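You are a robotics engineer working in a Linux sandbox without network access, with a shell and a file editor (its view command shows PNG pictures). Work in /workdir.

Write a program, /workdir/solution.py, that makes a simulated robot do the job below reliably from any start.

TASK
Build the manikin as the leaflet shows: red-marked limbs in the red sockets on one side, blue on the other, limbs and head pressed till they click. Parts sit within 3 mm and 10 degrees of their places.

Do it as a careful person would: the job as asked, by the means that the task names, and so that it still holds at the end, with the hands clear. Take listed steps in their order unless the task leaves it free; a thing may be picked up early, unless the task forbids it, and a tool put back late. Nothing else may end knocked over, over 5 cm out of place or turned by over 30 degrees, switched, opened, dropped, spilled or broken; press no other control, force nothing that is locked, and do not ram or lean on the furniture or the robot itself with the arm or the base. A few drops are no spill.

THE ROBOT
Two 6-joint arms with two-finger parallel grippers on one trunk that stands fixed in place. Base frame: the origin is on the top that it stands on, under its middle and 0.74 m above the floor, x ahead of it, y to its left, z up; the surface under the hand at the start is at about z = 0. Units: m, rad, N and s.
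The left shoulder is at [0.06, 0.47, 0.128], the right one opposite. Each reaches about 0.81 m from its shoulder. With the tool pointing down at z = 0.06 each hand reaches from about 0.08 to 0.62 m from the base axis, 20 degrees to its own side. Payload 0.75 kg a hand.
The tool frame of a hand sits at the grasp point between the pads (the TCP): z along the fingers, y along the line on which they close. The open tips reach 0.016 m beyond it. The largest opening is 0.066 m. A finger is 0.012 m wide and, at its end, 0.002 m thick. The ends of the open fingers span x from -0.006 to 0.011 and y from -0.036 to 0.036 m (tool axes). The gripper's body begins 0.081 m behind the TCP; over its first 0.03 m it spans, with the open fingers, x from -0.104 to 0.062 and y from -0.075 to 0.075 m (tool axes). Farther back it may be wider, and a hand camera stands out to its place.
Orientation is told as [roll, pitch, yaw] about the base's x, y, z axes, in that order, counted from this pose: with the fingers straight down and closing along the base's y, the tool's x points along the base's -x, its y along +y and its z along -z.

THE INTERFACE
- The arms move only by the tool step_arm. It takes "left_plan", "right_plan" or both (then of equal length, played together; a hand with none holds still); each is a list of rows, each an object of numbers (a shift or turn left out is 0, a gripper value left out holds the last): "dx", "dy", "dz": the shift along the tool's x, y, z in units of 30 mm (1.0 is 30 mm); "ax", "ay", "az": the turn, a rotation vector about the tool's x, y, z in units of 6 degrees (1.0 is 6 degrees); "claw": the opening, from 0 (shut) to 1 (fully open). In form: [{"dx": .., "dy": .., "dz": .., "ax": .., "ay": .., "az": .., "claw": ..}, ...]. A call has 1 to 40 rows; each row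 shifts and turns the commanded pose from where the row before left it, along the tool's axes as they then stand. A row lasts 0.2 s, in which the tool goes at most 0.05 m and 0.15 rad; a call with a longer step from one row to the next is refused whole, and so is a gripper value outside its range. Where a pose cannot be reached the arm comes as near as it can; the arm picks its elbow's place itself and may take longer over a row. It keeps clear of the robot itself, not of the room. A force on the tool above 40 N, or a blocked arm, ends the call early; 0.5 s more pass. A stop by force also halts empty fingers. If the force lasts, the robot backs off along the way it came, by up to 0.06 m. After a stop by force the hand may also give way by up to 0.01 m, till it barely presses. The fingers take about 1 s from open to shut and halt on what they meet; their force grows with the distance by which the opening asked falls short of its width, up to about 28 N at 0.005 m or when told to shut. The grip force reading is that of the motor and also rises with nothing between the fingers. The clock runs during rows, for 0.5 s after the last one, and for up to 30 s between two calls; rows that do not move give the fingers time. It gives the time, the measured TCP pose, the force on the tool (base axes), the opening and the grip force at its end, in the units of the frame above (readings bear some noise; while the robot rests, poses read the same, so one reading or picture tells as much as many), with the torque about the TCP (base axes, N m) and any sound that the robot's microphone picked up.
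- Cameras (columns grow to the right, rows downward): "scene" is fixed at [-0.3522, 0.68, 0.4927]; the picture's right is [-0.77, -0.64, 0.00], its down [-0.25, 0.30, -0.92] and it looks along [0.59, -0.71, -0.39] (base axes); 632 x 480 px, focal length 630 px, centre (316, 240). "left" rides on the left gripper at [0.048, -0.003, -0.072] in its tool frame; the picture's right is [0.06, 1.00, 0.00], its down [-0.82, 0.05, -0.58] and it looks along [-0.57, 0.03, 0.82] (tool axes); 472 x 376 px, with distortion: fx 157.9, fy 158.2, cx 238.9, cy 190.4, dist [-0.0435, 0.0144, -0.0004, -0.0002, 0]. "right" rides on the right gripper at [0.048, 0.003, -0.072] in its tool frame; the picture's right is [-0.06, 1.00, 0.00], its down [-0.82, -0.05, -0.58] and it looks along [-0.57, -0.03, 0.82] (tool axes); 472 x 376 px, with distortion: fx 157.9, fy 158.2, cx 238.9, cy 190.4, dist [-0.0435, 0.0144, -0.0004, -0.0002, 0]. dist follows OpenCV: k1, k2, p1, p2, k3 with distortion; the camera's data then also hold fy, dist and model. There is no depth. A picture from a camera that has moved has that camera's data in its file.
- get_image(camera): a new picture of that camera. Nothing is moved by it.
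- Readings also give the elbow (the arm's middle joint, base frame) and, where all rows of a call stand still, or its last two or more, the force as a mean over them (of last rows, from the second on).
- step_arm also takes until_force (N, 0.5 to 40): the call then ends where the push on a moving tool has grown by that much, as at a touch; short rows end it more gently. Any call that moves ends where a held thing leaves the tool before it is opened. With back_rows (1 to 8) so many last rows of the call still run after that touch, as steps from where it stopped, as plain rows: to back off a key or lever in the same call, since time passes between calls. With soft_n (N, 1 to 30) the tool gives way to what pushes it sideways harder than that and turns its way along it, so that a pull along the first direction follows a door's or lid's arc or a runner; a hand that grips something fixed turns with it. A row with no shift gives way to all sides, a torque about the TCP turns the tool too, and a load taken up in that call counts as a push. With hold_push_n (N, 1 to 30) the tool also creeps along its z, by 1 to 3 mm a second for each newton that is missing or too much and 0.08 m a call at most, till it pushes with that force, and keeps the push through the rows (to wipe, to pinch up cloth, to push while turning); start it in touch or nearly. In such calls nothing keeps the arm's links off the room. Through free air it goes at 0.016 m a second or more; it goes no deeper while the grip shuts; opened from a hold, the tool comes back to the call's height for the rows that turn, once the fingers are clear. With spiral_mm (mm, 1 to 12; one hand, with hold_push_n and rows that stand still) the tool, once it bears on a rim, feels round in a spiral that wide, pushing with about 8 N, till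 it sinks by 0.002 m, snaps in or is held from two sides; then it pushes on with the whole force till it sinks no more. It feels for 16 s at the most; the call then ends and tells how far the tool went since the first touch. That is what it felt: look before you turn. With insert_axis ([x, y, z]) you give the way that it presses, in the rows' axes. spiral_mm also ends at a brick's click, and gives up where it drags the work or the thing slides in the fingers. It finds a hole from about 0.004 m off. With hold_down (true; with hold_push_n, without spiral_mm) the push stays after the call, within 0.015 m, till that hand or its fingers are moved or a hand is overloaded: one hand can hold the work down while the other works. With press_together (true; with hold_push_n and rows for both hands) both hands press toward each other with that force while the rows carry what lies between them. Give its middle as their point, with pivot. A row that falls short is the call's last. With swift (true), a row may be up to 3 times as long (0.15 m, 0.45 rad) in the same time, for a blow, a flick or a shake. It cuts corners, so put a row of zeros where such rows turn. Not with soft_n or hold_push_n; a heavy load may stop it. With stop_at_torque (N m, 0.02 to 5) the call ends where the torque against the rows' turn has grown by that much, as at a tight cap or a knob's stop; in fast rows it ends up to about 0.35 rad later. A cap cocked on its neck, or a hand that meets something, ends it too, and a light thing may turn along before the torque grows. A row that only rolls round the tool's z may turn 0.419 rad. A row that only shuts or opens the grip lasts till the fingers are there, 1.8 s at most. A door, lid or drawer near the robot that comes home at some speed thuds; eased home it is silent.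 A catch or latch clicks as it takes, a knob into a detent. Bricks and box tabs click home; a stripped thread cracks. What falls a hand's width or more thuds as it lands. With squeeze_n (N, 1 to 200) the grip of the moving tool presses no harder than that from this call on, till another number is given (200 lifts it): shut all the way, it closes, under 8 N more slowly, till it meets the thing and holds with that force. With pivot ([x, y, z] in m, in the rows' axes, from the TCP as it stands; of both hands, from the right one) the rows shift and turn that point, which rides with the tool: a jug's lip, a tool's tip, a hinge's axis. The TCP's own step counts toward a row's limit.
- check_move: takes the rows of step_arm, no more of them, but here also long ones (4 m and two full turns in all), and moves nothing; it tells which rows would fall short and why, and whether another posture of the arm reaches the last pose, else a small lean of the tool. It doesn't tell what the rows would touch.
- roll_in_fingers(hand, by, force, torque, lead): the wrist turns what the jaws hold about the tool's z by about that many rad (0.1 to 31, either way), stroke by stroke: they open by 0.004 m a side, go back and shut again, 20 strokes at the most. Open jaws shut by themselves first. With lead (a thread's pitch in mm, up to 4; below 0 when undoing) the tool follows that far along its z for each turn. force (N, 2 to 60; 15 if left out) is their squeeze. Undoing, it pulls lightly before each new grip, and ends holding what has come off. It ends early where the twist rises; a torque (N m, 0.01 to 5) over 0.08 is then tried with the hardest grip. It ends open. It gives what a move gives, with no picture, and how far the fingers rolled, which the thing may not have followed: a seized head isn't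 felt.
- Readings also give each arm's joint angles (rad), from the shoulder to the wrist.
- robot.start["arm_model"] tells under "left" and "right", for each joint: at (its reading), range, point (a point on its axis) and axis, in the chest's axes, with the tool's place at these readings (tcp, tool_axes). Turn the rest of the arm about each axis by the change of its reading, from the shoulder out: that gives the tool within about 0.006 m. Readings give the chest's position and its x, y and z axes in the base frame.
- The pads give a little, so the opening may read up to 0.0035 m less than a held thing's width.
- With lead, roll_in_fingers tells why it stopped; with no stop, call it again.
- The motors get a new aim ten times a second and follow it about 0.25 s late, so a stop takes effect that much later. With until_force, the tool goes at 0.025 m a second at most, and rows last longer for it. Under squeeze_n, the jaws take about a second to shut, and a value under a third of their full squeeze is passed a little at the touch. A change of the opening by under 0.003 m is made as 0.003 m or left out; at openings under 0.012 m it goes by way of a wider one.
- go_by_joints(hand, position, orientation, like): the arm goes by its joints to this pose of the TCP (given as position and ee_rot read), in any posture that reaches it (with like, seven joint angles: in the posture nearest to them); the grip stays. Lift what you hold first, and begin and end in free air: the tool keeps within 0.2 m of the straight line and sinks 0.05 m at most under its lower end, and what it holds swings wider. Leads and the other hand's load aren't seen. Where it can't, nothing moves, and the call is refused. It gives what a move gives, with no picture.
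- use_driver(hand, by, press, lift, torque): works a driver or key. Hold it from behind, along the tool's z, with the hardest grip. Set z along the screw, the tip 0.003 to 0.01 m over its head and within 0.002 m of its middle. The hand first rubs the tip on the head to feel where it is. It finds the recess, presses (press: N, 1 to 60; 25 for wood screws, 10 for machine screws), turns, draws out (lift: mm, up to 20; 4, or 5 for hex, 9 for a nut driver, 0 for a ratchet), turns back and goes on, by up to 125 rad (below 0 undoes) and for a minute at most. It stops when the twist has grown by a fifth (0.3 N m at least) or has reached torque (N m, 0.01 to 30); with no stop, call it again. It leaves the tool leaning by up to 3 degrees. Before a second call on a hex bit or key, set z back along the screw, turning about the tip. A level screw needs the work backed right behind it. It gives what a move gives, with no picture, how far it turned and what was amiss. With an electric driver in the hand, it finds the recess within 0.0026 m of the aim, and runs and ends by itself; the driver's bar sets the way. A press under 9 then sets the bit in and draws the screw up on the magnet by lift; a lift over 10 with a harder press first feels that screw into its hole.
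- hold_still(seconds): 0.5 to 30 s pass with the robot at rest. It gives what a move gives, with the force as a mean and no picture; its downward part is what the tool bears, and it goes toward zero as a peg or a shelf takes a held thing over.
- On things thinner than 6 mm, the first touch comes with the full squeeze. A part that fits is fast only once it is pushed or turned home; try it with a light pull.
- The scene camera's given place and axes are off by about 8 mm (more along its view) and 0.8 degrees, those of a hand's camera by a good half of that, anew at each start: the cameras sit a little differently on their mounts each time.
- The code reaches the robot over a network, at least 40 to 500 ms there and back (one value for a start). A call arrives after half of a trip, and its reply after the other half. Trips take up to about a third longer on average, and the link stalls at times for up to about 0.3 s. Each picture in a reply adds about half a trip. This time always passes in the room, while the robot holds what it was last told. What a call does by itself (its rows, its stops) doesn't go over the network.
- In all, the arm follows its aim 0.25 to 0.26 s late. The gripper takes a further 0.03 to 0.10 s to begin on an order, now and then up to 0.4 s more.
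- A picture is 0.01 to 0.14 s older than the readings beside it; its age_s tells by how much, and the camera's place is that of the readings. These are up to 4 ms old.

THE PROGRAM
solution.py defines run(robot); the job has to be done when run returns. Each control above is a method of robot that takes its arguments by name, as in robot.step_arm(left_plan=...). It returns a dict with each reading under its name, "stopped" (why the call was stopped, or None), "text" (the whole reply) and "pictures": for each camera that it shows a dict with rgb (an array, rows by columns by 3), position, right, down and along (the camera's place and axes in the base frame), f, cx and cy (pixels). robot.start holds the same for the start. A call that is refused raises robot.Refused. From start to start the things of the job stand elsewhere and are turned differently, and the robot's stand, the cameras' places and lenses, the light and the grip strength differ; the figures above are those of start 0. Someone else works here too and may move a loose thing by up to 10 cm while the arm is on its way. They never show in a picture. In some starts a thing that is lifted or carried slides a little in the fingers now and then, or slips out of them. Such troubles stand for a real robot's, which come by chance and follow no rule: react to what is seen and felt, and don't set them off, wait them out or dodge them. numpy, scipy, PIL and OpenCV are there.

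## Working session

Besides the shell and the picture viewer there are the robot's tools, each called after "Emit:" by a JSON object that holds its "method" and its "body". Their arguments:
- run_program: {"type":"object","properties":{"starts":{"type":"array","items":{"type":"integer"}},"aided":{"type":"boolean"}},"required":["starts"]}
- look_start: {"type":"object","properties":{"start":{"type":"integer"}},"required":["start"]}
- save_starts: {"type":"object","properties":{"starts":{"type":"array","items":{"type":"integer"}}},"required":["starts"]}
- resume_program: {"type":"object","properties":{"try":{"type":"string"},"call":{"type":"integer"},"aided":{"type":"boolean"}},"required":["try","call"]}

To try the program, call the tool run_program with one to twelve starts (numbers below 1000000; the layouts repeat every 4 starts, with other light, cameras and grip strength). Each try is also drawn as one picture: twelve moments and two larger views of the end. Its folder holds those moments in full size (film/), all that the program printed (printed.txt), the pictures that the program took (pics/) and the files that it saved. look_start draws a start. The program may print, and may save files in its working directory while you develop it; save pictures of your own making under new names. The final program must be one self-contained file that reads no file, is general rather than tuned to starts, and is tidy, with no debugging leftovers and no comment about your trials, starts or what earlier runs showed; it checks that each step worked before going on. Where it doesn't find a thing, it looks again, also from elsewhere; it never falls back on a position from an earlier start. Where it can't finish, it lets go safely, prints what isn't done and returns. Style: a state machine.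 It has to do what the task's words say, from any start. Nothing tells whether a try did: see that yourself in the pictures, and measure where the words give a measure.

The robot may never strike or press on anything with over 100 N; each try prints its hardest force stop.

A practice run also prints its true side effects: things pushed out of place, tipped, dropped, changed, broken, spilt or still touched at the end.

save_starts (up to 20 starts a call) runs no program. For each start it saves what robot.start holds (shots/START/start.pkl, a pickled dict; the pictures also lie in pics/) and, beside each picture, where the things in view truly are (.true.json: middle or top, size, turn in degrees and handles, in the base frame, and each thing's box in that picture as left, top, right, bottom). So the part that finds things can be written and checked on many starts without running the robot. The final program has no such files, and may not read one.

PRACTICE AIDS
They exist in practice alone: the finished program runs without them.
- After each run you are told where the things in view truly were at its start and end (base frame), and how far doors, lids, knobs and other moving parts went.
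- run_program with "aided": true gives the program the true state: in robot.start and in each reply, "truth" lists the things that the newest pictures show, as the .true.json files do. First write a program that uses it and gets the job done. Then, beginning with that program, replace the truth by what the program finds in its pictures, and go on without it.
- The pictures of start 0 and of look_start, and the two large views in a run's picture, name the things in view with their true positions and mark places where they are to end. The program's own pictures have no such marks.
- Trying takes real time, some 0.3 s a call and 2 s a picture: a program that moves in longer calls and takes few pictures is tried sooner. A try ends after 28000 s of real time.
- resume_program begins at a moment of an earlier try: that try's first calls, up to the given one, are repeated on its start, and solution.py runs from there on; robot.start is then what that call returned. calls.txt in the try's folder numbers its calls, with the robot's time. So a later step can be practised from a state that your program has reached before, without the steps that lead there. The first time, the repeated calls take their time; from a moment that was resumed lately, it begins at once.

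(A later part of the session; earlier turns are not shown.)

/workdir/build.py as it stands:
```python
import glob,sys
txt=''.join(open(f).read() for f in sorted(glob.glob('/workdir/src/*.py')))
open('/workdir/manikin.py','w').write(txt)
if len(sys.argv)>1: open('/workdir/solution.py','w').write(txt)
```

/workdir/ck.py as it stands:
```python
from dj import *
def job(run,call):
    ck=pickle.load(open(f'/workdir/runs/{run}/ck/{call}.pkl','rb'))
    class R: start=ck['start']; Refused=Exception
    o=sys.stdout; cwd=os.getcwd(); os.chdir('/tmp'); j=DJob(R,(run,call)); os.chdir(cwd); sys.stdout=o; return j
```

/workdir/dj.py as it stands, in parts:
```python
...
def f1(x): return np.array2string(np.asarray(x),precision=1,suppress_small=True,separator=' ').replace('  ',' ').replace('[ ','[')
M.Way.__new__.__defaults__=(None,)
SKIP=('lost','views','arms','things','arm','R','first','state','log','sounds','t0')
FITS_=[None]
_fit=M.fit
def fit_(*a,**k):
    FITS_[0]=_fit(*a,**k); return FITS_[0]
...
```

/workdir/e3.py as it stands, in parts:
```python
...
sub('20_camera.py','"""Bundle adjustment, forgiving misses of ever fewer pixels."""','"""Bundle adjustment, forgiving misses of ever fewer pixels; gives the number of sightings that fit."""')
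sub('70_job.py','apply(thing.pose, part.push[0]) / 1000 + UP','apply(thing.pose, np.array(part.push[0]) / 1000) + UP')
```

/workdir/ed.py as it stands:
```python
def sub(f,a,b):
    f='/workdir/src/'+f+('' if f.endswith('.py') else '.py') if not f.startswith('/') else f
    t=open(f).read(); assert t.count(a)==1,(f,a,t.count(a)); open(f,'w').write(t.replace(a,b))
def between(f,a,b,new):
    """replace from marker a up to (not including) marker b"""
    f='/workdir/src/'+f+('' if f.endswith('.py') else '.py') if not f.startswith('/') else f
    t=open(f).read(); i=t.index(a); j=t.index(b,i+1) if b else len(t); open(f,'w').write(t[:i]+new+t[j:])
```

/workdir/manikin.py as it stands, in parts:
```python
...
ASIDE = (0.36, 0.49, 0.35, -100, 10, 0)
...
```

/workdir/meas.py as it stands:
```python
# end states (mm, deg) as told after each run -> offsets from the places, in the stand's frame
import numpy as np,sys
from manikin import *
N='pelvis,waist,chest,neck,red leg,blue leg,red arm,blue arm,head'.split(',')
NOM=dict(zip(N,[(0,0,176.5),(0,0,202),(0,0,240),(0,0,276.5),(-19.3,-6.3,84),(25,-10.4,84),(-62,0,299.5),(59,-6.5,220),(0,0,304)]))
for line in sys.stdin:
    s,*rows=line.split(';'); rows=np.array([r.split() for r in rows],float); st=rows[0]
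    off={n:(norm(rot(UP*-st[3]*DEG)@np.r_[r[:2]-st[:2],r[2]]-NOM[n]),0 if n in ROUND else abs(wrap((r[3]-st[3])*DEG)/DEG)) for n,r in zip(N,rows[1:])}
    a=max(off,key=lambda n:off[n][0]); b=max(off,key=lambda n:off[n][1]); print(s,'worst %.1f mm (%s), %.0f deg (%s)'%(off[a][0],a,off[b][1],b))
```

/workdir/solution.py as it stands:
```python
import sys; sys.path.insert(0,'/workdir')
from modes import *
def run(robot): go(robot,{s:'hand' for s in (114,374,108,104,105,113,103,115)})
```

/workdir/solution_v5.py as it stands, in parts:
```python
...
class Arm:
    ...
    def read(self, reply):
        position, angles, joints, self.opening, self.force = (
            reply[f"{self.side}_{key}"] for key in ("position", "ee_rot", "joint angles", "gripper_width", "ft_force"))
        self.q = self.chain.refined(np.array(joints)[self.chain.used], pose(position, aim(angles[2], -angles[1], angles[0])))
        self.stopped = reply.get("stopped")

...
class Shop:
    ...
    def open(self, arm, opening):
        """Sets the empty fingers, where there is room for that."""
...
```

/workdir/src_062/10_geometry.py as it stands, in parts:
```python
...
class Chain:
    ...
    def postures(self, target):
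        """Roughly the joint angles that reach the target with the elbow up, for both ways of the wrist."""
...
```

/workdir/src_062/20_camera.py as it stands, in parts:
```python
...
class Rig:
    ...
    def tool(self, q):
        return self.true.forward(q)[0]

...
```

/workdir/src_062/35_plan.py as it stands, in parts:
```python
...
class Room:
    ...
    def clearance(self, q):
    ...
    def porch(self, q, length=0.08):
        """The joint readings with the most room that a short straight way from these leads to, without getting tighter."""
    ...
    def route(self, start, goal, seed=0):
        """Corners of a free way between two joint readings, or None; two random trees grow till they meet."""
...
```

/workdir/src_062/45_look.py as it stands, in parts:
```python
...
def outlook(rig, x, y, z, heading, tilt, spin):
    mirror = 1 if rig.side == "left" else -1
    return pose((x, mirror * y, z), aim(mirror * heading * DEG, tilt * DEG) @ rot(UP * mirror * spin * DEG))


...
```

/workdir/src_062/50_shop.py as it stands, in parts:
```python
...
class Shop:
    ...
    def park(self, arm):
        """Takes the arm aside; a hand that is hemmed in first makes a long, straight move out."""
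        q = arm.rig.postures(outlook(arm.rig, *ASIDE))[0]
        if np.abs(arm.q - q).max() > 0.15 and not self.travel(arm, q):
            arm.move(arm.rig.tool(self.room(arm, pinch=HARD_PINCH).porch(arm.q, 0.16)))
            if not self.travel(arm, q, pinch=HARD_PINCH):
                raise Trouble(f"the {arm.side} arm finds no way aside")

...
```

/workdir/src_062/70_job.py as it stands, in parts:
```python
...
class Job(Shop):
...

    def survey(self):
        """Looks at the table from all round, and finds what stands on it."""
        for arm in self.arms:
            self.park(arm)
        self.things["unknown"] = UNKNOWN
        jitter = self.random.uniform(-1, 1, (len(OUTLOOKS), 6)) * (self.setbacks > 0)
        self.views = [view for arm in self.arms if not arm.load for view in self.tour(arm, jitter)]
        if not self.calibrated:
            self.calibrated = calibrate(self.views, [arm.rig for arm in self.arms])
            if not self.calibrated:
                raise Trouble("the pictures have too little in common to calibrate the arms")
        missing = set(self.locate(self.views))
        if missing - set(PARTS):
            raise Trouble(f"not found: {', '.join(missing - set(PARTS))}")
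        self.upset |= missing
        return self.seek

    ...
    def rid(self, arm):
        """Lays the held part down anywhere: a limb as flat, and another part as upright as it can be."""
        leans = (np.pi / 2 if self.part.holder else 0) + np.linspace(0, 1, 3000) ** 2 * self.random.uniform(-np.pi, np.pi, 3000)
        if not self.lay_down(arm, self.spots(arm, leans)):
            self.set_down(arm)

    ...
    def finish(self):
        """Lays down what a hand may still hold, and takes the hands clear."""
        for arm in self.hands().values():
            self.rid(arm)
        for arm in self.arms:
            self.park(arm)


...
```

```bash
cd /workdir && awk '/^#[0-9]+ .*blue leg/{exit} {print}' runs/062_start113/out.txt | grep -v "^    move\|^      #\|found\|settle" | cut -c1-150 | sed -n 4,60p; grep -n "def has_moved" -A22 src/27_find.py
```

```text
#78 choose  t150 real173  
#78 reach red leg t150 real240 w65.9 left spare [-1.1  8.7 117. ] h-72 t65 m11.8 q[0.2 0.5 1.5 0.8 1.9 -2.3]
   fit red leg 87 0.38/108 [1.1 0.6 1. -0.1 -0.3 -0.8] vs truth [-0.3 2.  1.9] yaw -0 tilt 0.3/0
   fit red leg 87,89 0.39/256 [0.1 0.2 0.4 0.5 -0.5 -0. ] vs truth [-0.8 1.6 2.2] yaw -1 tilt 0.9/0
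#91 take red leg t196 real265 w35.9 
   rising red leg 0.23
   rising red holder -0.18
   fit red leg 96 0.38/131 [1.1 2.9 -0.  1.2 0.  1. ] vs truth [-0.  3.6 1.4] yaw 0 tilt 2.0/0
   fit red holder 96 0.30/19 [1.8 2.  0.1 -0.  0.  6.2] vs truth [0.1 3.5 1.1] yaw 7 tilt 0.0/0
#96 carry red leg t205 real275 w22.0 
#96 regrasp red leg t205 real275 w22.0 
#96 offer red leg t205 real275 w22.0 
#102 reach red leg t219 real293 w65.9 right final h60 t60 m-5.3 q[1.3 0.7 1.7 0.2 -1.4 -1. ]
   fit red leg 111,112 0.35/298 [1.5 -4.4 0.7 4.2 1.1 -2.8] vs truth [-2.9 0.7 0.7] yaw -9 tilt 79.6/79
   fit red leg 111,112,114,115 0.34/633 [0.1 0.2 0.1 -0.3 -0.2 0. ] vs truth [-2.7 0.9 0.6] yaw -8 tilt 79.6/79
#122 take_over red leg t249 real325 w35.9 
   fit red leg 126,127 0.30/301 [2.1 -0.5 1.3 -0.7 -1. -0.7] vs truth [-1.9 1.  1.5] yaw -6 tilt 80.4/80
#127 carry red leg t255 real332 w16.7 
#132 align red leg t280 real358 w16.5 
   fit red leg 134,138,141 0.30/399 [-0.1 -0.3 -0.9 -0.4 0.8 2.7] vs truth [0.5 0.2 -0.3] yaw 1 tilt 1.0/1
   fit stand 134,138,141 0.32/573 [-0.8 -0.2 0.6 0.  0. -0.5] vs truth [-0.5 -0.2 0.6] yaw -0 tilt 0.0/0
#141 regrasp red leg t295 real381 w16.5 
#142 offer red leg t301 real387 w16.5 
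#150 reach red leg t325 real426 w65.9 left spare [4.6 10.3 113.9] h-120 t91 m8.8 q[1.1 -0.1 1.2 0.3 1.6 0.3]
   fit red leg 159,160 0.34/302 [1.1 -1.2 -0.6 -1.8 1.5 0.1] vs truth [-1.1 -0.9 2.7] yaw 0 tilt 78.0/79
   fit red leg 159,160,162,163 0.33/647 [0.2 -0.4 -0.3 -0.3 0.3 -0.1] vs truth [-1.1 -1.2 2.5] yaw -0 tilt 78.0/79
#168 take_over red leg t345 real450 w35.9 
   fit red leg 172,173 0.35/292 [-0.2 -0.1 -0.1 0.4 0.  0. ] vs truth [-0.5 -2.  1.3] yaw 0 tilt 78.3/79
#173 carry red leg t350 real458 w23.2 
#173 regrasp red leg t350 real458 w23.2 
#175 offer red leg t364 real471 w23.2 
#181 reach red leg t373 real482 w22.6 right final h60 t76 m-8.2 q[1.1 -0.1 2.6 -0.6 -1.1 -0.5]
   fit red leg 190,191 0.36/294 [0.8 -0.6 0.2 0.8 0.5 -0.6] vs truth [-0.7 -0.9 0.5] yaw -3 tilt 53.0/53
   fit red leg 190,191,193,194 0.36/606 [-0.1 0.7 0. -0.3 -0.2 0.6] vs truth [-0.7 -0.4 1. ] yaw -2 tilt 53.2/53
#194 take_over red leg t390 real503 w35.5 
   fit red leg 198,199 0.37/278 [0.4 -0.9 1.4 -3.8 -2.3 2.3] vs truth [0.4 -0.1 2.6] yaw 8 tilt 53.5/53
#199 carry red leg t397 real510 w16.3 
#199 regrasp red leg t397 real510 w16.3 
#201 offer red leg t406 real519 w16.3 
#204 reach red leg t420 real542 w30.0 left spare [7.8  8.6 110.2] h-145 t116 m9.9 q[1.4 0.6 1.7 0. -1.2 1.4]
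   fit red leg 214,215 0.31/269 [-0.4 -0.3 0.2 -3.8 0.5 -1. ] vs truth [2.2 -0.4 0.8] yaw 1 tilt 75.9/76
   fit red leg 214,215,217,218 0.31/570 [0.2 -0.2 0.2 -1.3 0.1 -0.4] vs truth [2.4 -0.7 1. ] yaw -0 tilt 75.8/76
#219 take_over red leg t446 real573 w35.9 
   fit red leg 223,224 0.34/282 [0.5 -4.1 -0.2 -3.8 0.  2. ] vs truth [2.4 -0.8 0.4] yaw -1 tilt 75.4/76
#224 carry red leg t451 real580 w22.2 
#224 regrasp red leg t451 real580 w22.2 
#226 offer red leg t465 real591 w22.2 
#230 reach red leg t476 real602 w23.0 right final h60 t60 m-9.2 q[0.3 0.2 2.6 1.6 1.8 2.1]
   fit red leg 239,240 0.36/288 [-0.7 1.4 1.7 1.1 1.6 0.8] vs truth [0.8 0. 0.7] yaw 4 tilt 92.7/92
   fit red leg 239,240,242,243 0.37/621 [-0.2 0.2 0. -0.2 -0.3 0.1] vs truth [0.7 -0.1 0.7] yaw 3 tilt 92.7/92
#244 take_over red leg t497 real624 w35.9 
   fit red leg 248,249 0.36/310 [0.5 -1.2 1.6 0.9 0.3 -0.7] vs truth [1. -0.7 0.4] yaw 3 tilt 93.2/93
#249 carry red leg t503 real632 w16.5 
#257 align red leg t543 real685 w16.3 
   fit red leg 259,263,266 0.28/462 [0.8 -0.9 -1.4 -0.8 -0.5 2.3] vs truth [-0.1 0.2 -0.3] yaw -0 tilt 0.7/1
   fit stand 259,263,266 0.34/667 [-0.3 -0.4 0.1 0.  0. -0.3] vs truth [-0.8 -0.5 0.7] yaw -1 tilt 0.0/0
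#266 insert red leg t558 real702 w16.3 off [1.2 1.8 22.7 0.3 -0.6 2.4]
24:def has_moved(thing, view, scene):
25-    """Whether the table shows where the foot of a thing should be."""
26-    solid = max(thing.solids, key=lambda solid: solid.volume)
27-    points = solid.surface(0.004)
28-    points = points[apply(thing.pose, points)[:, 2] < 0.025]
29-    points = points[::1 + len(points) // 300]
30-    outward = unit((points @ solid.planes[:, :3].T + solid.planes[:, 3] > -0.001) @ solid.planes[:, :3])
31-    points = apply(thing.pose, points - 0.005 * outward)
32-    points = points[view.contains(points) & (norm(points - view.pose[:3, 3]) < 0.6)]
33-    points = points[unhidden(view.pose[:3, 3], points, scene + hand_things(view.tool, view.opening) + view.other_arm)]
34-    table = likeness(view, "table") * free_pixels(view, view.fingers, 10)
35-    return len(points) > 30 and sample(table, view.project(points)[None]).mean() > 0.06
36-
37-
38-def agreement(views, points, known=()):
39-    """For a 2-D array of points, the share of the views in which each looks wooden, red and blue.
40-
41-    Where known things show, a view says little.
42-    """
43-    total = np.zeros((*points.shape[:2], 4), np.float32)
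44-    for view in views:
45-        wooden = np.max([likeness(view, material) for material in ("wood", "holder", "base")], 0)
46-        layers = np.dstack([wooden, likeness(view, "red"), likeness(view, "blue"), np.ones_like(wooden)])
```

```bash
cd /workdir && grep -B22 -A6 "TROUBLE #301" runs/062_start108/out.txt | cut -c1-150; sed -n 1,159p src/35_plan.py | sed -n 60,159p
```

```text
    settle 0 [0.4 -0.3 0.2 0.1 -0.4 -0.2]
   fit blue leg 281,282 0.32/200 [0.1 0.1 -0.1 0.1 -0.1 -0.1] vs truth [1.2 1.4 0.3] yaw -1 tilt 0.6/1
   fit stand 281,282 0.32/534 [0.1 -0.  0.  0. -0.  0. ] vs truth [1.1 -0.  0.5] yaw -0 tilt 0.0/0
    settle 5 [-0.4 0.4 0.8 0.1 0.1 -0.2]
    move #288 r [-0.2 0.5 0.2 -0.1 -0.2 0. ] F [0.9 1. 4.6] w17.2 
    move #289 r [0.1 0.6 0.3 -0. -0.3 -0.1] F [0.7 2.1 4.9] w17.2 
    move #290 r [0.3 0.2 2.1 0.2 -0.4 -0.1] F [0. 0.5 5.9] w17.2 
    move #291 r [0.1 0.1 1.2 0.1 -0.3 -0.1] F [0.1 0.6 5.5] w17.2 
#291 press blue leg t677 real835 w17.2 off [-0.2 0.6 1.3 0.3 0.1 -0.1]
    lean #292 4 [-0.3 0.3 1.  0. -0.3 0.1] F [-0.1 0.  9.6] w17.2
    lean #293 7 [-0.4 0.4 0.8 -0. -0.  0.1] F [0.9 -1.5 10.3] w17.2
      #294 t681 r  F [0.0, -1.1, 14.4] w 0.0172 heard: snap
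    lean #294 10 [-0.1 0.2 -0.1 0.1 0.1 -0.2] F [0. -1.1 14.4] w17.2
    lean #295 0 [-0. -0.2 -0. -0.1 0.1 0. ] F [-1.8 -1.6 0.7] w17.2
#295 release blue leg t682 real841 w17.2 off [-0.1 0.3 -0.2 0.2 0.1 -0.3]
    move #297 r [-1.6 -0.5 -7.1 -1. -0.4 0.4] F [0.5 9.4 -2.8] w23.1 
#297 check blue leg t686 real844 w23.1 
   fit blue leg 298,299 0.32/191 [0.2 -0.  0.5 0.9 -0.7 -1.3] vs truth [0.3 -0.3 0.7] yaw -2 tilt 1.2/0
   fit stand 298,299 0.32/546 [-0.2 -0.3 0.2 0. -0. -0.3] vs truth [0.9 -0.3 0.7] yaw -0 tilt 0.0/0
#299 choose blue leg t686 real846 w23.1 
#299 reach pelvis t686 real846 w23.1 right final h180 t54 m8.3 q[1.7 0.1 2.5 1. -0.5 -0.6]
    move #301 l [-0.5 -0.2 -1.4 0.5 -0.2 -0.3] F [2.1 -5.4 -5.2] w65.7 
TROUBLE #301 reach pelvis the left arm finds no way aside
  truth {'name': 'manikin pelvis', 'centre': [0.131, -0.045, 0.016], 'size': [0.064, 0.04, 0.032], 'yaw': -117.0, 'tilt': 0, 'foot_top_z': [0.0, 0.032
Trouble: the left arm finds no way aside
#304 survey pelvis t694 real858 w57.1 
    move #305 l [0.1 0.5 0.1 0. -0. -0. ] F [2.3 -3.4 -4.4] w65.7 
   found leaflet vs truth [1.7 -1.9 -0.4] yaw -0 tilt 0.0/0
   found stand vs truth [0.7 -0.  1. ] yaw -0 tilt 0.0/0
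    def clearance(self, q):
        tool, ends = link_ends(self.rig, q)
        balls = [np.linspace(a, b, n) for a, b, n in zip(ends, ends[1:], (3, 7, 9, 3))]
        least = min(norm(balls[3][:, None] - balls[i]).min() - LINK_RADII[i] - LINK_RADII[3] for i in (0, 1))
        least = min(least, norm((ends[3] - ends[1])[:2]) - 0.08)     # over its own shoulder the wrist is hard to steer
        for centres, radius in zip(balls[1:], LINK_RADII[1:]):
            distance = self.tree.query(centres, distance_upper_bound=radius + WIDE + 0.01)[0]
            least = min(least, distance.min() - radius - 0.008, centres[:, 2].min() - radius - 0.008)
        for (_, y, z), radius in ((tool[:3, 3], 0.04), (apply(tool, (0, 0, -0.11)), 0.11)):     # furniture stands beside the table
            least = min(least, max(0.57 - abs(y), z - 0.15) - radius)
        if norm(tool[:3, 3]) < 0.22:        # the robot refuses to bring its fingers near its trunk, as it reckons them
            for finger in hand_things(self.rig.chain.forward(q)[0], self.opening)[:2]:
                least = min(least, 2 * (norm(apply(finger.pose, finger.skin())[:, :2]).min() - 0.064))
        return min(least, self.hand_clearance(tool, [(balls[0][:2], PEDESTAL_RADIUS), *zip(balls[:2], LINK_RADII)]))

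    def porch(self, q, length=0.08):
        """The joint readings with the most room that a short straight way from these leads to, without getting tighter."""
        tool, here = self.rig.tool(q), self.clearance(q)
        side, back, best = tool[:3, 1], -tool[:3, 2], (here, q)
        directions = [UP, back, UP + back, back * FLAT, UP + side, UP - side] + list(loft([(0.1, 1)], sides=8)) * int(here < 0)
        for direction in unit(directions) if here < ROOMY else []:
            step = q
            for distance in np.arange(0.01, length + 0.005, 0.01):
                step = self.rig.solve(shifted(tool, distance * direction), step)
                room = -1 if step is None else self.clearance(step)
                if room < here - self.pinch:
                    break
                best = max(best, (min(room, ROOMY + 0.004) - 0.02 * distance, step), key=lambda entry: entry[0])
        return best[1]

    def reach(self, start, goal, margin):
        """How much of the straight way between two joint readings keeps the margin, as a share."""
        length, share, good = max(np.abs(goal - start) @ SWEEP, 1e-6), 0.0, 0.0
        while True:
            q = start + share * (goal - start)
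            spare = self.clearance(q) - margin(q)
            if spare < 0 or share == 1:
                return good if spare < 0 else 1.0
            good, share = share, min(1.0, share + (1.5 * spare + 0.008) / length)

    def margin(self, start, goal, most):
        """How much room a way has to keep at some joint readings; near its ends it can't have much more than they have."""
        ends = [(q, self.clearance(q) - self.pinch) for q in (start, goal)]
        return lambda q: min(most, *(least + 0.05 * np.abs(q - end) @ SWEEP for end, least in ends))

    def route(self, start, goal, seed=0):
        """Corners of a free way between two joint readings, or None; two random trees grow till they meet."""
        margin = self.margin(start, goal, ROOMY)
        if self.reach(start, goal, margin) == 1:
            return [start, goal]
        random = np.random.default_rng(seed)
        trees = [[[start]], [[goal]]]

        def grow(tree, towards):
            way = min(tree, key=lambda way: np.abs(way[-1] - towards) @ SWEEP)
            share = self.reach(way[-1], towards, margin)
            tree.append(way + [way[-1] + share * (towards - way[-1])])
            return share

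        for turn in range(240):
            this, that = trees[turn % 2], trees[1 - turn % 2]
            towards = start + random.random() * (goal - start) + random.normal(size=6) * (0.25 + turn / 300)
            if grow(this, np.clip(towards + (0, -0.25, -0.1, 0, 0, 0), *self.rig.limits.T)) > 0 and grow(that, this[-1][-1]) == 1:
                way, corners = trees[0][-1] + trees[1][-1][-2::-1], [start]
                while len(way) > 1:
                    far = next(i for i in range(len(way) - 1, 0, -1) if i == 1 or self.reach(way[0], way[i], margin) == 1)
                    way = way[far:]
                    corners.append(way[0])
                return corners
        return None

    def peak(self, corners):
        """How high the tool gets on a way."""
        return max(self.rig.tool(q)[2, 3] for a, b in zip(corners, corners[1:]) for q in np.linspace(a, b, 4))

    def lowered(self, corners):
        """The way with its corners drawn in and down."""
        corners, random, margin = list(corners), np.random.default_rng(0), self.margin(corners[0], corners[-1], 1.6 * ROOMY)

        def cost(way):
            return self.peak(way) + 0.2 * (np.abs(np.diff(way, axis=0)) @ SWEEP).sum()

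        for _, i in product(range(80), range(1, len(corners) - 1)):
            before, corner, after = corners[i - 1:i + 2]
            drawn = corner + random.uniform(0, 0.4) * (before + random.random() * (after - before) - corner)
            drawn = np.clip(drawn + 0.08 * random.normal(size=6), *self.rig.limits.T)
            if cost([before, drawn, after]) < cost([before, corner, after]):
                if all(self.reach(end, drawn, margin) == 1 for end in (before, after)):
                    corners[i] = drawn
        return corners

    def low_route(self, start, goal):
        """A route from which a load would not fall far, or None."""
        ways = []
        for seed in range(4):
            corners = self.route(start, goal, seed)
            ways += [self.lowered(corners)] if corners else []
            if not ways or self.peak(ways[-1]) < self.peak([start, goal]) + 0.08:
                break
        return min(ways, key=self.peak, default=None)
```

```bash
cd /workdir && python - <<'E'
from ed import *
sub('70_job.py','''    def survey(self):
        """Looks at the table from all round, and finds what stands on it."""
        for arm in self.arms:
            self.park(arm)
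''','''    def stand_back(self):
        """Takes both arms aside; one may bar the other's way, so they take turns at going first."""
        for arm in self.arms[::(-1) ** self.setbacks]:
            self.park(arm)

    def survey(self):
        """Looks at the table from all round, and finds what stands on it."""
        self.stand_back()
''')
sub('70_job.py','''            self.rid(arm)
        for arm in self.arms:
            self.park(arm)
''','''            self.rid(arm)
        self.stand_back()
''')
E
python build.py; export OMP_NUM_THREADS=1; cat > bt4.py <<'E'
from ck import *
j=job('062_start108',299); L,R=j.arms
q=L.rig.postures(outlook(L.rig,*ASIDE))[0]
print(f1(L.q),f1(1000*L.tool[:3,3]),f1(1000*R.tool[:3,3]))
room=j.room(L); p=room.porch(L.q); print(room.clearance(L.q),room.clearance(p),[room.route(p,q,s) is not None for s in range(4)])
R.q=R.rig.postures(outlook(R.rig,*ASIDE))[0]
room=j.room(L); p=room.porch(L.q); print(room.clearance(L.q),room.clearance(p),[room.route(p,q,s) is not None for s in range(4)])
E
timeout 500 python bt4.py; grep -l "no way aside" runs/*/printed.txt runs/*/out.txt
```

```text
[0.9 0.  2.4 -1.3 -0.5 0.9] [215.5 100.6 81.2] [168.  18.7 120. ]
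0.01406832417150811 0.018728444960274444 [True, True, True, True]
0.01406832417150811 0.018728444960274444 [True, True, True, True]
runs/031_start51/out.txt
runs/045_start83/out.txt
runs/062_start108/out.txt
```

```bash
cd /workdir && export OMP_NUM_THREADS=1; cat > bt4.py <<'E'
from ck import *
for n in (299,304):
  j=job('062_start108',n); L,R=j.arms; R.opening=.0571
  q=L.rig.postures(outlook(L.rig,*ASIDE))[0]
  print(f1(L.q),f1(1000*L.tool[:3,3]),f1(1000*R.tool[:3,3]))
  room=j.room(L); p=room.porch(L.q); print(room.clearance(L.q),room.clearance(p),[room.route(p,q,s) is not None for s in range(6)])
  R.q=R.rig.postures(outlook(R.rig,*ASIDE))[0]
  room=j.room(L); p=room.porch(L.q); print(room.clearance(L.q),room.clearance(p),[room.route(p,q,s) is not None for s in range(6)])
E
timeout 500 python bt4.py
```

```text
[0.9 0.  2.4 -1.3 -0.5 0.9] [215.5 100.6 81.2] [168.  18.7 120. ]
0.01406832417150811 0.018728444960274444 [True, True, True, True, False, False]
0.01406832417150811 0.018728444960274444 [True, True, True, True, False, False]
[0.9 -0.  2.4 -1.4 -0.5 1. ] [214.8 104.7 88.7] [167.8 18.5 120. ]
0.01725754510276448 0.01725754510276448 [False, True, True, False, True, True]
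0.01725754510276448 0.01725754510276448 [False, True, True, False, True, True]
```

```bash
cd /workdir && python build.py x && cp solution.py solution_v6.py && rm -rf src_063 && cp -r src src_063 && python -m pyflakes solution.py 2>&1 | head; python -c "import ast;ast.parse(open('solution.py').read())"; md5sum solution.py; sed -n 1,30p solution.py; diff solution_v5.py solution.py | grep -c '^>'
```

```text
python3.13: No module named pyflakes
5b69b63f11d3ae8129d9bd75c117bd0a  solution.py
"""Builds the manikin in the leaflet's order: legs, pelvis, waist, chest, neck, head, arms.

The hand cameras survey the table, which also calibrates both arms. All things are measured by laying the outlines of
their shapes on the edges in the pictures. The job is a state machine (see Job), which takes each part through

    choose -> reach -> take -> carry -> align -> insert -> press -> release -> check

with detours by regrasp, offer and take_over (a better grip), withdraw (a miss), push (not yet home) and free (a slip).
Any trouble leads back to survey and seek, which find all things anew; square, nudge and finish end the job.
"""
from collections import namedtuple
from copy import copy
from functools import lru_cache
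from itertools import islice, product

import cv2
import numpy as np
from scipy import sparse
from scipy.spatial import ConvexHull, cKDTree
from scipy.spatial.transform import Rotation

SIDES = ("left", "right")
DEG = np.pi / 180
UP, FLAT = np.array([0.0, 0.0, 1.0]), np.array([1.0, 1.0, 0.0])
TOOL_DOWN = np.diag([-1.0, 1.0, -1.0])


class Trouble(Exception):
    """A step that did not work."""

43
```

Emit:
{"method": "run_program", "body": {"starts": [117,118,119,120,121,122,123,124]}}

```text
start 117: the program ran to its end; ended at 1417 s after 927 calls; force stops 0; side effects: none; picture: runs/063_start117/film.png
truly, at the start (base frame, m): manikin stand middle [0.299, 0.053, 0.149], turned -72.0 degrees; manikin pelvis middle [0.15, 0.027, 0.016], turned -83.0 degrees; manikin waist ball middle [0.071, 0.064, 0.009], turned -104.0 degrees; manikin chest middle [0.039, 0.165, 0.029], turned -53.0 degrees; manikin neck middle [0.131, -0.047, 0.008], turned -103.0 degrees; straight manikin leg middle [0.332, 0.247, 0.084], turned -69.0 degrees; bent manikin leg middle [0.338, -0.088, 0.084], turned -121.0 degrees; raised manikin arm middle [0.293, 0.356, 0.15], turned -69.0 degrees; hanging manikin arm middle [0.267, -0.188, 0.07], turned -121.0 degrees; manikin head middle [0.048, -0.128, 0.02], turned -117.0 degrees; limb holder middle [0.306, -0.135, 0.053], turned -121.0 degrees; leaflet middle [0.532, 0.031, 0.133], turned -88.0 degrees; limb holder middle [0.318, 0.29, 0.053], turned -69.0 degrees
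truly, at the end (base frame, m): manikin stand middle [0.298, 0.052, 0.149], turned -71.0 degrees; manikin pelvis middle [0.299, 0.052, 0.177], turned -71.0 degrees; manikin waist ball middle [0.299, 0.052, 0.202], turned 2.0 degrees; manikin chest middle [0.299, 0.053, 0.24], turned -73.0 degrees; manikin neck middle [0.298, 0.053, 0.277], turned 44.0 degrees; straight manikin leg middle [0.286, 0.068, 0.084], turned -71.0 degrees; bent manikin leg middle [0.297, 0.025, 0.084], turned -73.0 degrees; raised manikin arm middle [0.28, 0.112, 0.299], turned -73.0 degrees; hanging manikin arm middle [0.312, -0.006, 0.221], turned -70.0 degrees; manikin head middle [0.298, 0.052, 0.304], turned 94.0 degrees; limb holder middle [0.31, 0.3, 0.053], turned -75.0 degrees; ink pad middle [0.065, -0.72, 0.147], turned -90.0 degrees

start 118: the program ran to its end; ended at 1396 s after 863 calls; force stops 0; side effects: none; picture: runs/063_start118/film.png
truly, at the start (base frame, m): manikin stand middle [0.24, -0.018, 0.149], turned -97.0 degrees; manikin pelvis middle [0.111, -0.026, 0.016], turned -107.0 degrees; manikin waist ball middle [0.105, 0.062, 0.009], turned -103.0 degrees; manikin chest middle [0.016, 0.186, 0.029], turned -102.0 degrees; manikin neck middle [0.025, -0.164, 0.008], turned -94.0 degrees; straight manikin leg middle [0.206, 0.203, 0.084], turned -107.0 degrees; bent manikin leg middle [0.232, -0.179, 0.084], turned -103.0 degrees; raised manikin arm middle [0.242, 0.313, 0.15], turned -107.0 degrees; hanging manikin arm middle [0.197, -0.297, 0.07], turned -103.0 degrees; manikin head middle [0.032, -0.23, 0.02], turned -91.0 degrees; limb holder middle [0.218, -0.235, 0.053], turned -103.0 degrees; limb holder middle [0.222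, 0.245, 0.053], turned -107.0 degrees
truly, at the end (base frame, m): manikin stand middle [0.241, -0.018, 0.149], turned -100.0 degrees; manikin pelvis middle [0.241, -0.018, 0.177], turned -99.0 degrees; manikin waist ball middle [0.241, -0.018, 0.202], turned -34.0 degrees; manikin chest middle [0.241, -0.018, 0.24], turned -101.0 degrees; manikin neck middle [0.241, -0.018, 0.277], turned 99.0 degrees; straight manikin leg middle [0.238, 0.002, 0.084], turned -101.0 degrees; bent manikin leg middle [0.226, -0.041, 0.084], turned -100.0 degrees; raised manikin arm middle [0.251, 0.043, 0.3], turned -98.0 degrees; hanging manikin arm middle [0.224, -0.075, 0.22], turned -101.0 degrees; manikin head middle [0.241, -0.018, 0.304], turned 111.0 degrees; limb holder middle [0.222, 0.245, 0.053], turned -107.0 degrees; limb holder middle [0.218, -0.236, 0.053], turned -104.0 degrees

start 119: the program ran to its end; ended at 2138 s after 1061 calls; force stops 0; side effects: none; picture: runs/063_start119/film.png
truly, at the start (base frame, m): manikin stand middle [0.282, 0.024, 0.149], turned -93.0 degrees; manikin pelvis middle [0.166, -0.008, 0.016], turned -77.0 degrees; manikin waist ball middle [0.108, 0.078, 0.009], turned -115.0 degrees; manikin chest middle [0.154, 0.269, 0.029], turned -79.0 degrees; manikin neck middle [0.164, -0.104, 0.008], turned -115.0 degrees; straight manikin leg middle [0.316, 0.171, 0.084], turned -56.0 degrees; bent manikin leg middle [0.287, -0.147, 0.084], turned -114.0 degrees; raised manikin arm middle [0.254, 0.268, 0.15], turned -56.0 degrees; hanging manikin arm middle [0.231, -0.256, 0.07], turned -114.0 degrees; manikin head middle [0.152, -0.272, 0.02], turned -74.0 degrees; leaflet middle [0.509, 0.065, 0.133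], turned -87.0 degrees; limb holder middle [0.293, 0.209, 0.053], turned -56.0 degrees; limb holder middle [0.262, -0.198, 0.053], turned -114.0 degrees
truly, at the end (base frame, m): manikin stand middle [0.282, 0.023, 0.149], turned -93.0 degrees; manikin pelvis middle [0.282, 0.023, 0.177], turned -88.0 degrees; manikin waist ball middle [0.282, 0.023, 0.202], turned -45.0 degrees; manikin chest middle [0.282, 0.023, 0.24], turned -91.0 degrees; manikin neck middle [0.282, 0.023, 0.277], turned -152.0 degrees; straight manikin leg middle [0.277, 0.042, 0.084], turned -94.0 degrees; bent manikin leg middle [0.27, -0.002, 0.084], turned -94.0 degrees; raised manikin arm middle [0.283, 0.085, 0.3], turned -91.0 degrees; hanging manikin arm middle [0.274, -0.036, 0.22], turned -92.0 degrees; manikin head middle [0.282, 0.023, 0.304], turned 28.0 degrees; ink pad middle [0.065, -0.72, 0.147], turned -90.0 degrees; limb holder middle [0.292, 0.21, 0.053], turned -57.0 degrees; limb holder middle [0.263, -0.2, 0.053], turned -115.0 degrees
Trouble: the red arm has slipped out of the fingers
Trouble: the red arm has not come away in the fingers

start 120: the program ran to its end; ended at 1229 s after 742 calls; force stops 0; side effects: none; picture: runs/063_start120/film.png
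truly, at the start (base frame, m): manikin stand middle [0.22, 0.08, 0.149], turned -89.0 degrees; manikin pelvis middle [0.131, -0.045, 0.016], turned -117.0 degrees; manikin waist ball middle [0.079, 0.071, 0.009], turned -81.0 degrees; manikin chest middle [0.04, 0.226, 0.029], turned -58.0 degrees; manikin neck middle [0.156, -0.145, 0.008], turned -112.0 degrees; straight manikin leg middle [0.27, 0.218, 0.084], turned -85.0 degrees; bent manikin leg middle [0.244, -0.094, 0.084], turned -91.0 degrees; raised manikin arm middle [0.261, 0.333, 0.15], turned -85.0 degrees; hanging manikin arm middle [0.235, -0.216, 0.07], turned -91.0 degrees; manikin head middle [0.047, -0.185, 0.02], turned -123.0 degrees; leaflet middle [0.485, 0.155, 0.133], turned -88.0 degrees; limb holder middle [0.242, -0.151, 0.053], turned -91.0 degrees; limb holder middle [0.268, 0.263, 0.053], turned -85.0 degrees
truly, at the end (base frame, m): manikin stand middle [0.22, 0.08, 0.149], turned -89.0 degrees; manikin pelvis middle [0.22, 0.08, 0.177], turned -89.0 degrees; manikin waist ball middle [0.22, 0.079, 0.202], turned -53.0 degrees; manikin chest middle [0.22, 0.08, 0.24], turned -90.0 degrees; manikin neck middle [0.22, 0.08, 0.277], turned -88.0 degrees; straight manikin leg middle [0.214, 0.099, 0.084], turned -89.0 degrees; bent manikin leg middle [0.21, 0.054, 0.084], turned -90.0 degrees; raised manikin arm middle [0.219, 0.142, 0.299], turned -90.0 degrees; hanging manikin arm middle [0.215, 0.02, 0.22], turned -90.0 degrees; manikin head middle [0.22, 0.08, 0.304], turned 90.0 degrees; limb holder middle [0.268, 0.263, 0.053], turned -85.0 degrees; ink pad middle [0.065, -0.72, 0.147], turned -90.0 degrees; leaflet middle [0.485, 0.155, 0.133], turned -88.0 degrees

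start 121: the program ran to its end; ended at 1382 s after 838 calls; force stops 0; side effects: none; picture: runs/063_start121/film.png
truly, at the start (base frame, m): manikin stand middle [0.299, 0.053, 0.149], turned -72.0 degrees; manikin pelvis middle [0.15, 0.027, 0.016], turned -83.0 degrees; manikin waist ball middle [0.071, 0.064, 0.009], turned -104.0 degrees; manikin chest middle [0.039, 0.165, 0.029], turned -53.0 degrees; manikin neck middle [0.131, -0.047, 0.008], turned -103.0 degrees; straight manikin leg middle [0.332, 0.247, 0.084], turned -69.0 degrees; bent manikin leg middle [0.338, -0.088, 0.084], turned -121.0 degrees; raised manikin arm middle [0.293, 0.356, 0.15], turned -69.0 degrees; hanging manikin arm middle [0.267, -0.188, 0.07], turned -121.0 degrees; limb holder middle [0.306, -0.135, 0.053], turned -121.0 degrees; leaflet middle [0.532, 0.031, 0.133], turned -88.0 degrees; limb holder middle [0.318, 0.29, 0.053], turned -69.0 degrees
truly, at the end (base frame, m): manikin stand middle [0.299, 0.052, 0.149], turned -72.0 degrees; manikin pelvis middle [0.299, 0.052, 0.177], turned -77.0 degrees; manikin waist ball middle [0.299, 0.052, 0.202], turned 7.0 degrees; manikin chest middle [0.299, 0.052, 0.24], turned -72.0 degrees; manikin neck middle [0.299, 0.053, 0.277], turned 35.0 degrees; straight manikin leg middle [0.287, 0.068, 0.084], turned -73.0 degrees; bent manikin leg middle [0.297, 0.025, 0.084], turned -73.0 degrees; raised manikin arm middle [0.28, 0.111, 0.3], turned -72.0 degrees; hanging manikin arm middle [0.312, -0.006, 0.22], turned -72.0 degrees; manikin head middle [0.299, 0.052, 0.304], turned 97.0 degrees; limb holder middle [0.318, 0.291, 0.053], turned -69.0 degrees; ink pad middle [0.065, -0.72, 0.147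], turned -90.0 degrees

start 122: the program ran to its end; ended at 1377 s after 757 calls; force stops 0; side effects: none; picture: runs/063_start122/film.png
truly, at the start (base frame, m): manikin stand middle [0.24, -0.018, 0.149], turned -97.0 degrees; manikin pelvis middle [0.111, -0.026, 0.016], turned -107.0 degrees; manikin waist ball middle [0.105, 0.062, 0.009], turned -103.0 degrees; manikin chest middle [0.016, 0.186, 0.029], turned -102.0 degrees; manikin neck middle [0.025, -0.164, 0.008], turned -94.0 degrees; straight manikin leg middle [0.206, 0.203, 0.084], turned -107.0 degrees; bent manikin leg middle [0.232, -0.179, 0.084], turned -103.0 degrees; raised manikin arm middle [0.242, 0.313, 0.15], turned -107.0 degrees; hanging manikin arm middle [0.197, -0.297, 0.07], turned -103.0 degrees; manikin head middle [0.032, -0.23, 0.02], turned -91.0 degrees; limb holder middle [0.222, 0.245, 0.053], turned -107.0 degrees; limb holder middle [0.218, -0.235, 0.053], turned -103.0 degrees; leaflet middle [0.443, 0.067, 0.133], turned -92.0 degrees
truly, at the end (base frame, m): manikin stand middle [0.241, -0.017, 0.149], turned -97.0 degrees; manikin pelvis middle [0.24, -0.017, 0.177], turned -98.0 degrees; manikin waist ball middle [0.24, -0.018, 0.202], turned -55.0 degrees; manikin chest middle [0.241, -0.017, 0.24], turned -98.0 degrees; manikin neck middle [0.241, -0.017, 0.277], turned 82.0 degrees; straight manikin leg middle [0.237, 0.002, 0.084], turned -97.0 degrees; bent manikin leg middle [0.227, -0.041, 0.084], turned -96.0 degrees; raised manikin arm middle [0.249, 0.044, 0.299], turned -98.0 degrees; hanging manikin arm middle [0.227, -0.076, 0.221], turned -98.0 degrees; manikin head middle [0.24, -0.017, 0.304], turned 40.0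 degrees; limb holder middle [0.222, 0.245, 0.053], turned -107.0 degrees; limb holder middle [0.218, -0.234, 0.053], turned -104.0 degrees

start 123: the program ran to its end; ended at 1602 s after 867 calls; force stops 0; side effects: none; picture: runs/063_start123/film.png
truly, at the start (base frame, m): manikin stand middle [0.282, 0.024, 0.149], turned -93.0 degrees; manikin pelvis middle [0.166, -0.008, 0.016], turned -77.0 degrees; manikin waist ball middle [0.108, 0.078, 0.009], turned -115.0 degrees; manikin chest middle [0.154, 0.269, 0.029], turned -79.0 degrees; manikin neck middle [0.164, -0.104, 0.008], turned -115.0 degrees; straight manikin leg middle [0.316, 0.171, 0.084], turned -56.0 degrees; bent manikin leg middle [0.287, -0.147, 0.084], turned -114.0 degrees; raised manikin arm middle [0.254, 0.268, 0.15], turned -56.0 degrees; hanging manikin arm middle [0.231, -0.256, 0.07], turned -114.0 degrees; manikin head middle [0.152, -0.272, 0.02], turned -74.0 degrees; leaflet middle [0.509, 0.065, 0.133], turned -87.0 degrees; limb holder middle [0.262, -0.198, 0.053], turned -114.0 degrees; limb holder middle [0.293, 0.209, 0.053], turned -56.0 degrees
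truly, at the end (base frame, m): manikin stand middle [0.282, 0.024, 0.149], turned -93.0 degrees; manikin pelvis middle [0.282, 0.024, 0.177], turned -91.0 degrees; manikin waist ball middle [0.282, 0.024, 0.202], turned -49.0 degrees; manikin chest middle [0.282, 0.024, 0.24], turned -93.0 degrees; manikin neck middle [0.281, 0.024, 0.277], turned -159.0 degrees; straight manikin leg middle [0.276, 0.043, 0.084], turned -92.0 degrees; bent manikin leg middle [0.27, -0.001, 0.084], turned -92.0 degrees; raised manikin arm middle [0.285, 0.085, 0.3], turned -93.0 degrees; hanging manikin arm middle [0.273, -0.035, 0.22], turned -92.0 degrees; manikin head middle [0.282, 0.024, 0.304], turned 55.0 degrees; ink pad middle [0.065, -0.72, 0.147], turned -90.0 degrees; limb holder middle [0.293, 0.21, 0.053], turned -56.0 degrees; limb holder middle [0.262, -0.199, 0.053], turned -114.0 degrees

start 124: the program ran to its end; ended at 1723 s after 826 calls; force stops 0; side effects: none; picture: runs/063_start124/film.png
truly, at the start (base frame, m): manikin stand middle [0.22, 0.08, 0.149], turned -89.0 degrees; manikin pelvis middle [0.131, -0.045, 0.016], turned -117.0 degrees; manikin waist ball middle [0.079, 0.071, 0.009], turned -81.0 degrees; manikin chest middle [0.04, 0.226, 0.029], turned -58.0 degrees; manikin neck middle [0.156, -0.145, 0.008], turned -112.0 degrees; straight manikin leg middle [0.27, 0.218, 0.084], turned -85.0 degrees; bent manikin leg middle [0.244, -0.094, 0.084], turned -91.0 degrees; raised manikin arm middle [0.261, 0.333, 0.15], turned -85.0 degrees; hanging manikin arm middle [0.235, -0.216, 0.07], turned -91.0 degrees; manikin head middle [0.047, -0.185, 0.02], turned -123.0 degrees; leaflet middle [0.485, 0.155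, 0.133], turned -88.0 degrees; limb holder middle [0.242, -0.151, 0.053], turned -91.0 degrees; limb holder middle [0.268, 0.263, 0.053], turned -85.0 degrees
truly, at the end (base frame, m): manikin stand middle [0.22, 0.08, 0.149], turned -89.0 degrees; manikin pelvis middle [0.22, 0.08, 0.177], turned -88.0 degrees; manikin waist ball middle [0.219, 0.08, 0.202], turned -49.0 degrees; manikin chest middle [0.22, 0.08, 0.24], turned -89.0 degrees; manikin neck middle [0.22, 0.08, 0.277], turned -94.0 degrees; straight manikin leg middle [0.213, 0.099, 0.084], turned -89.0 degrees; bent manikin leg middle [0.21, 0.054, 0.084], turned -88.0 degrees; raised manikin arm middle [0.218, 0.142, 0.299], turned -89.0 degrees; hanging manikin arm middle [0.216, 0.02, 0.221], turned -88.0 degrees; manikin head middle [0.22, 0.08, 0.304], turned 91.0 degrees; limb holder middle [0.264, 0.274, 0.053], turned -88.0 degrees; ink pad middle [0.065, -0.72, 0.147], turned -90.0 degrees; leaflet middle [0.485, 0.155, 0.133], turned -88.0 degrees
```

```bash
cd /workdir && md5sum solution.py solution_v6.py; python meas.py <<'E'
117;298 52 149 -71;299 52 177 -71;299 52 202 2;299 53 240 -73;298 53 277 44;286 68 84 -71;297 25 84 -73;280 112 299 -73;312 -6 221 -70;298 52 304 94
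118;241 -18 149 -100;241 -18 177 -99;241 -18 202 -34;241 -18 240 -101;241 -18 277 99;238 2 84 -101;226 -41 84 -100;251 43 300 -98;224 -75 220 -101;241 -18 304 111
119;282 23 149 -93;282 23 177 -88;282 23 202 -45;282 23 240 -91;282 23 277 -152;277 42 84 -94;270 -2 84 -94;283 85 300 -91;274 -36 220 -92;282 23 304 28
120;220 80 149 -89;220 80 177 -89;220 79 202 -53;220 80 240 -90;220 80 277 -88;214 99 84 -89;210 54 84 -90;219 142 299 -90;215 20 220 -90;220 80 304 90
121;299 52 149 -72;299 52 177 -77;299 52 202 7;299 52 240 -72;299 53 277 35;287 68 84 -73;297 25 84 -73;280 111 300 -72;312 -6 220 -72;299 52 304 97
122;241 -17 149 -97;240 -17 177 -98;240 -18 202 -55;241 -17 240 -98;241 -17 277 82;237 2 84 -97;227 -41 84 -96;249 44 299 -98;227 -76 221 -98;240 -17 304 40
123;282 24 149 -93;282 24 177 -91;282 24 202 -49;282 24 240 -93;281 24 277 -159;276 43 84 -92;270 -1 84 -92;285 85 300 -93;273 -35 220 -92;282 24 304 55
124;220 80 149 -89;220 80 177 -88;219 80 202 -49;220 80 240 -89;220 80 277 -94;213 99 84 -89;210 54 84 -88;218 142 299 -89;216 20 221 -88;220 80 304 91
E
for d in runs/063*; do echo $d $(cat $d/printed.txt | tr '\n' '|'); done; ls runs/063_start119; grep -ci "snap\|click" runs/063_start1*/calls.txt
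```

```text
5b69b63f11d3ae8129d9bd75c117bd0a  solution.py
5b69b63f11d3ae8129d9bd75c117bd0a  solution_v6.py
117 worst 2.6 mm (red arm), 2 deg (chest)
118 worst 0.9 mm (red arm), 2 deg (red arm)
119 worst 2.3 mm (red arm), 5 deg (pelvis)
120 worst 1.0 mm (blue arm), 1 deg (chest)
121 worst 1.1 mm (neck), 5 deg (pelvis)
122 worst 1.6 mm (blue arm), 1 deg (pelvis)
123 worst 1.1 mm (neck), 2 deg (pelvis)
124 worst 2.0 mm (blue arm), 1 deg (pelvis)
runs/063_start117
runs/063_start118
runs/063_start119 Trouble: the red arm has slipped out of the fingers|Trouble: the red arm has not come away in the fingers|
runs/063_start120
runs/063_start121
runs/063_start122
runs/063_start123
runs/063_start124
calls.txt
film
film.png
pics
printed.txt
solution.py
runs/063_start117/calls.txt:0
runs/063_start118/calls.txt:0
runs/063_start119/calls.txt:0
runs/063_start120/calls.txt:0
runs/063_start121/calls.txt:0
runs/063_start122/calls.txt:0
runs/063_start123/calls.txt:0
runs/063_start124/calls.txt:0
```

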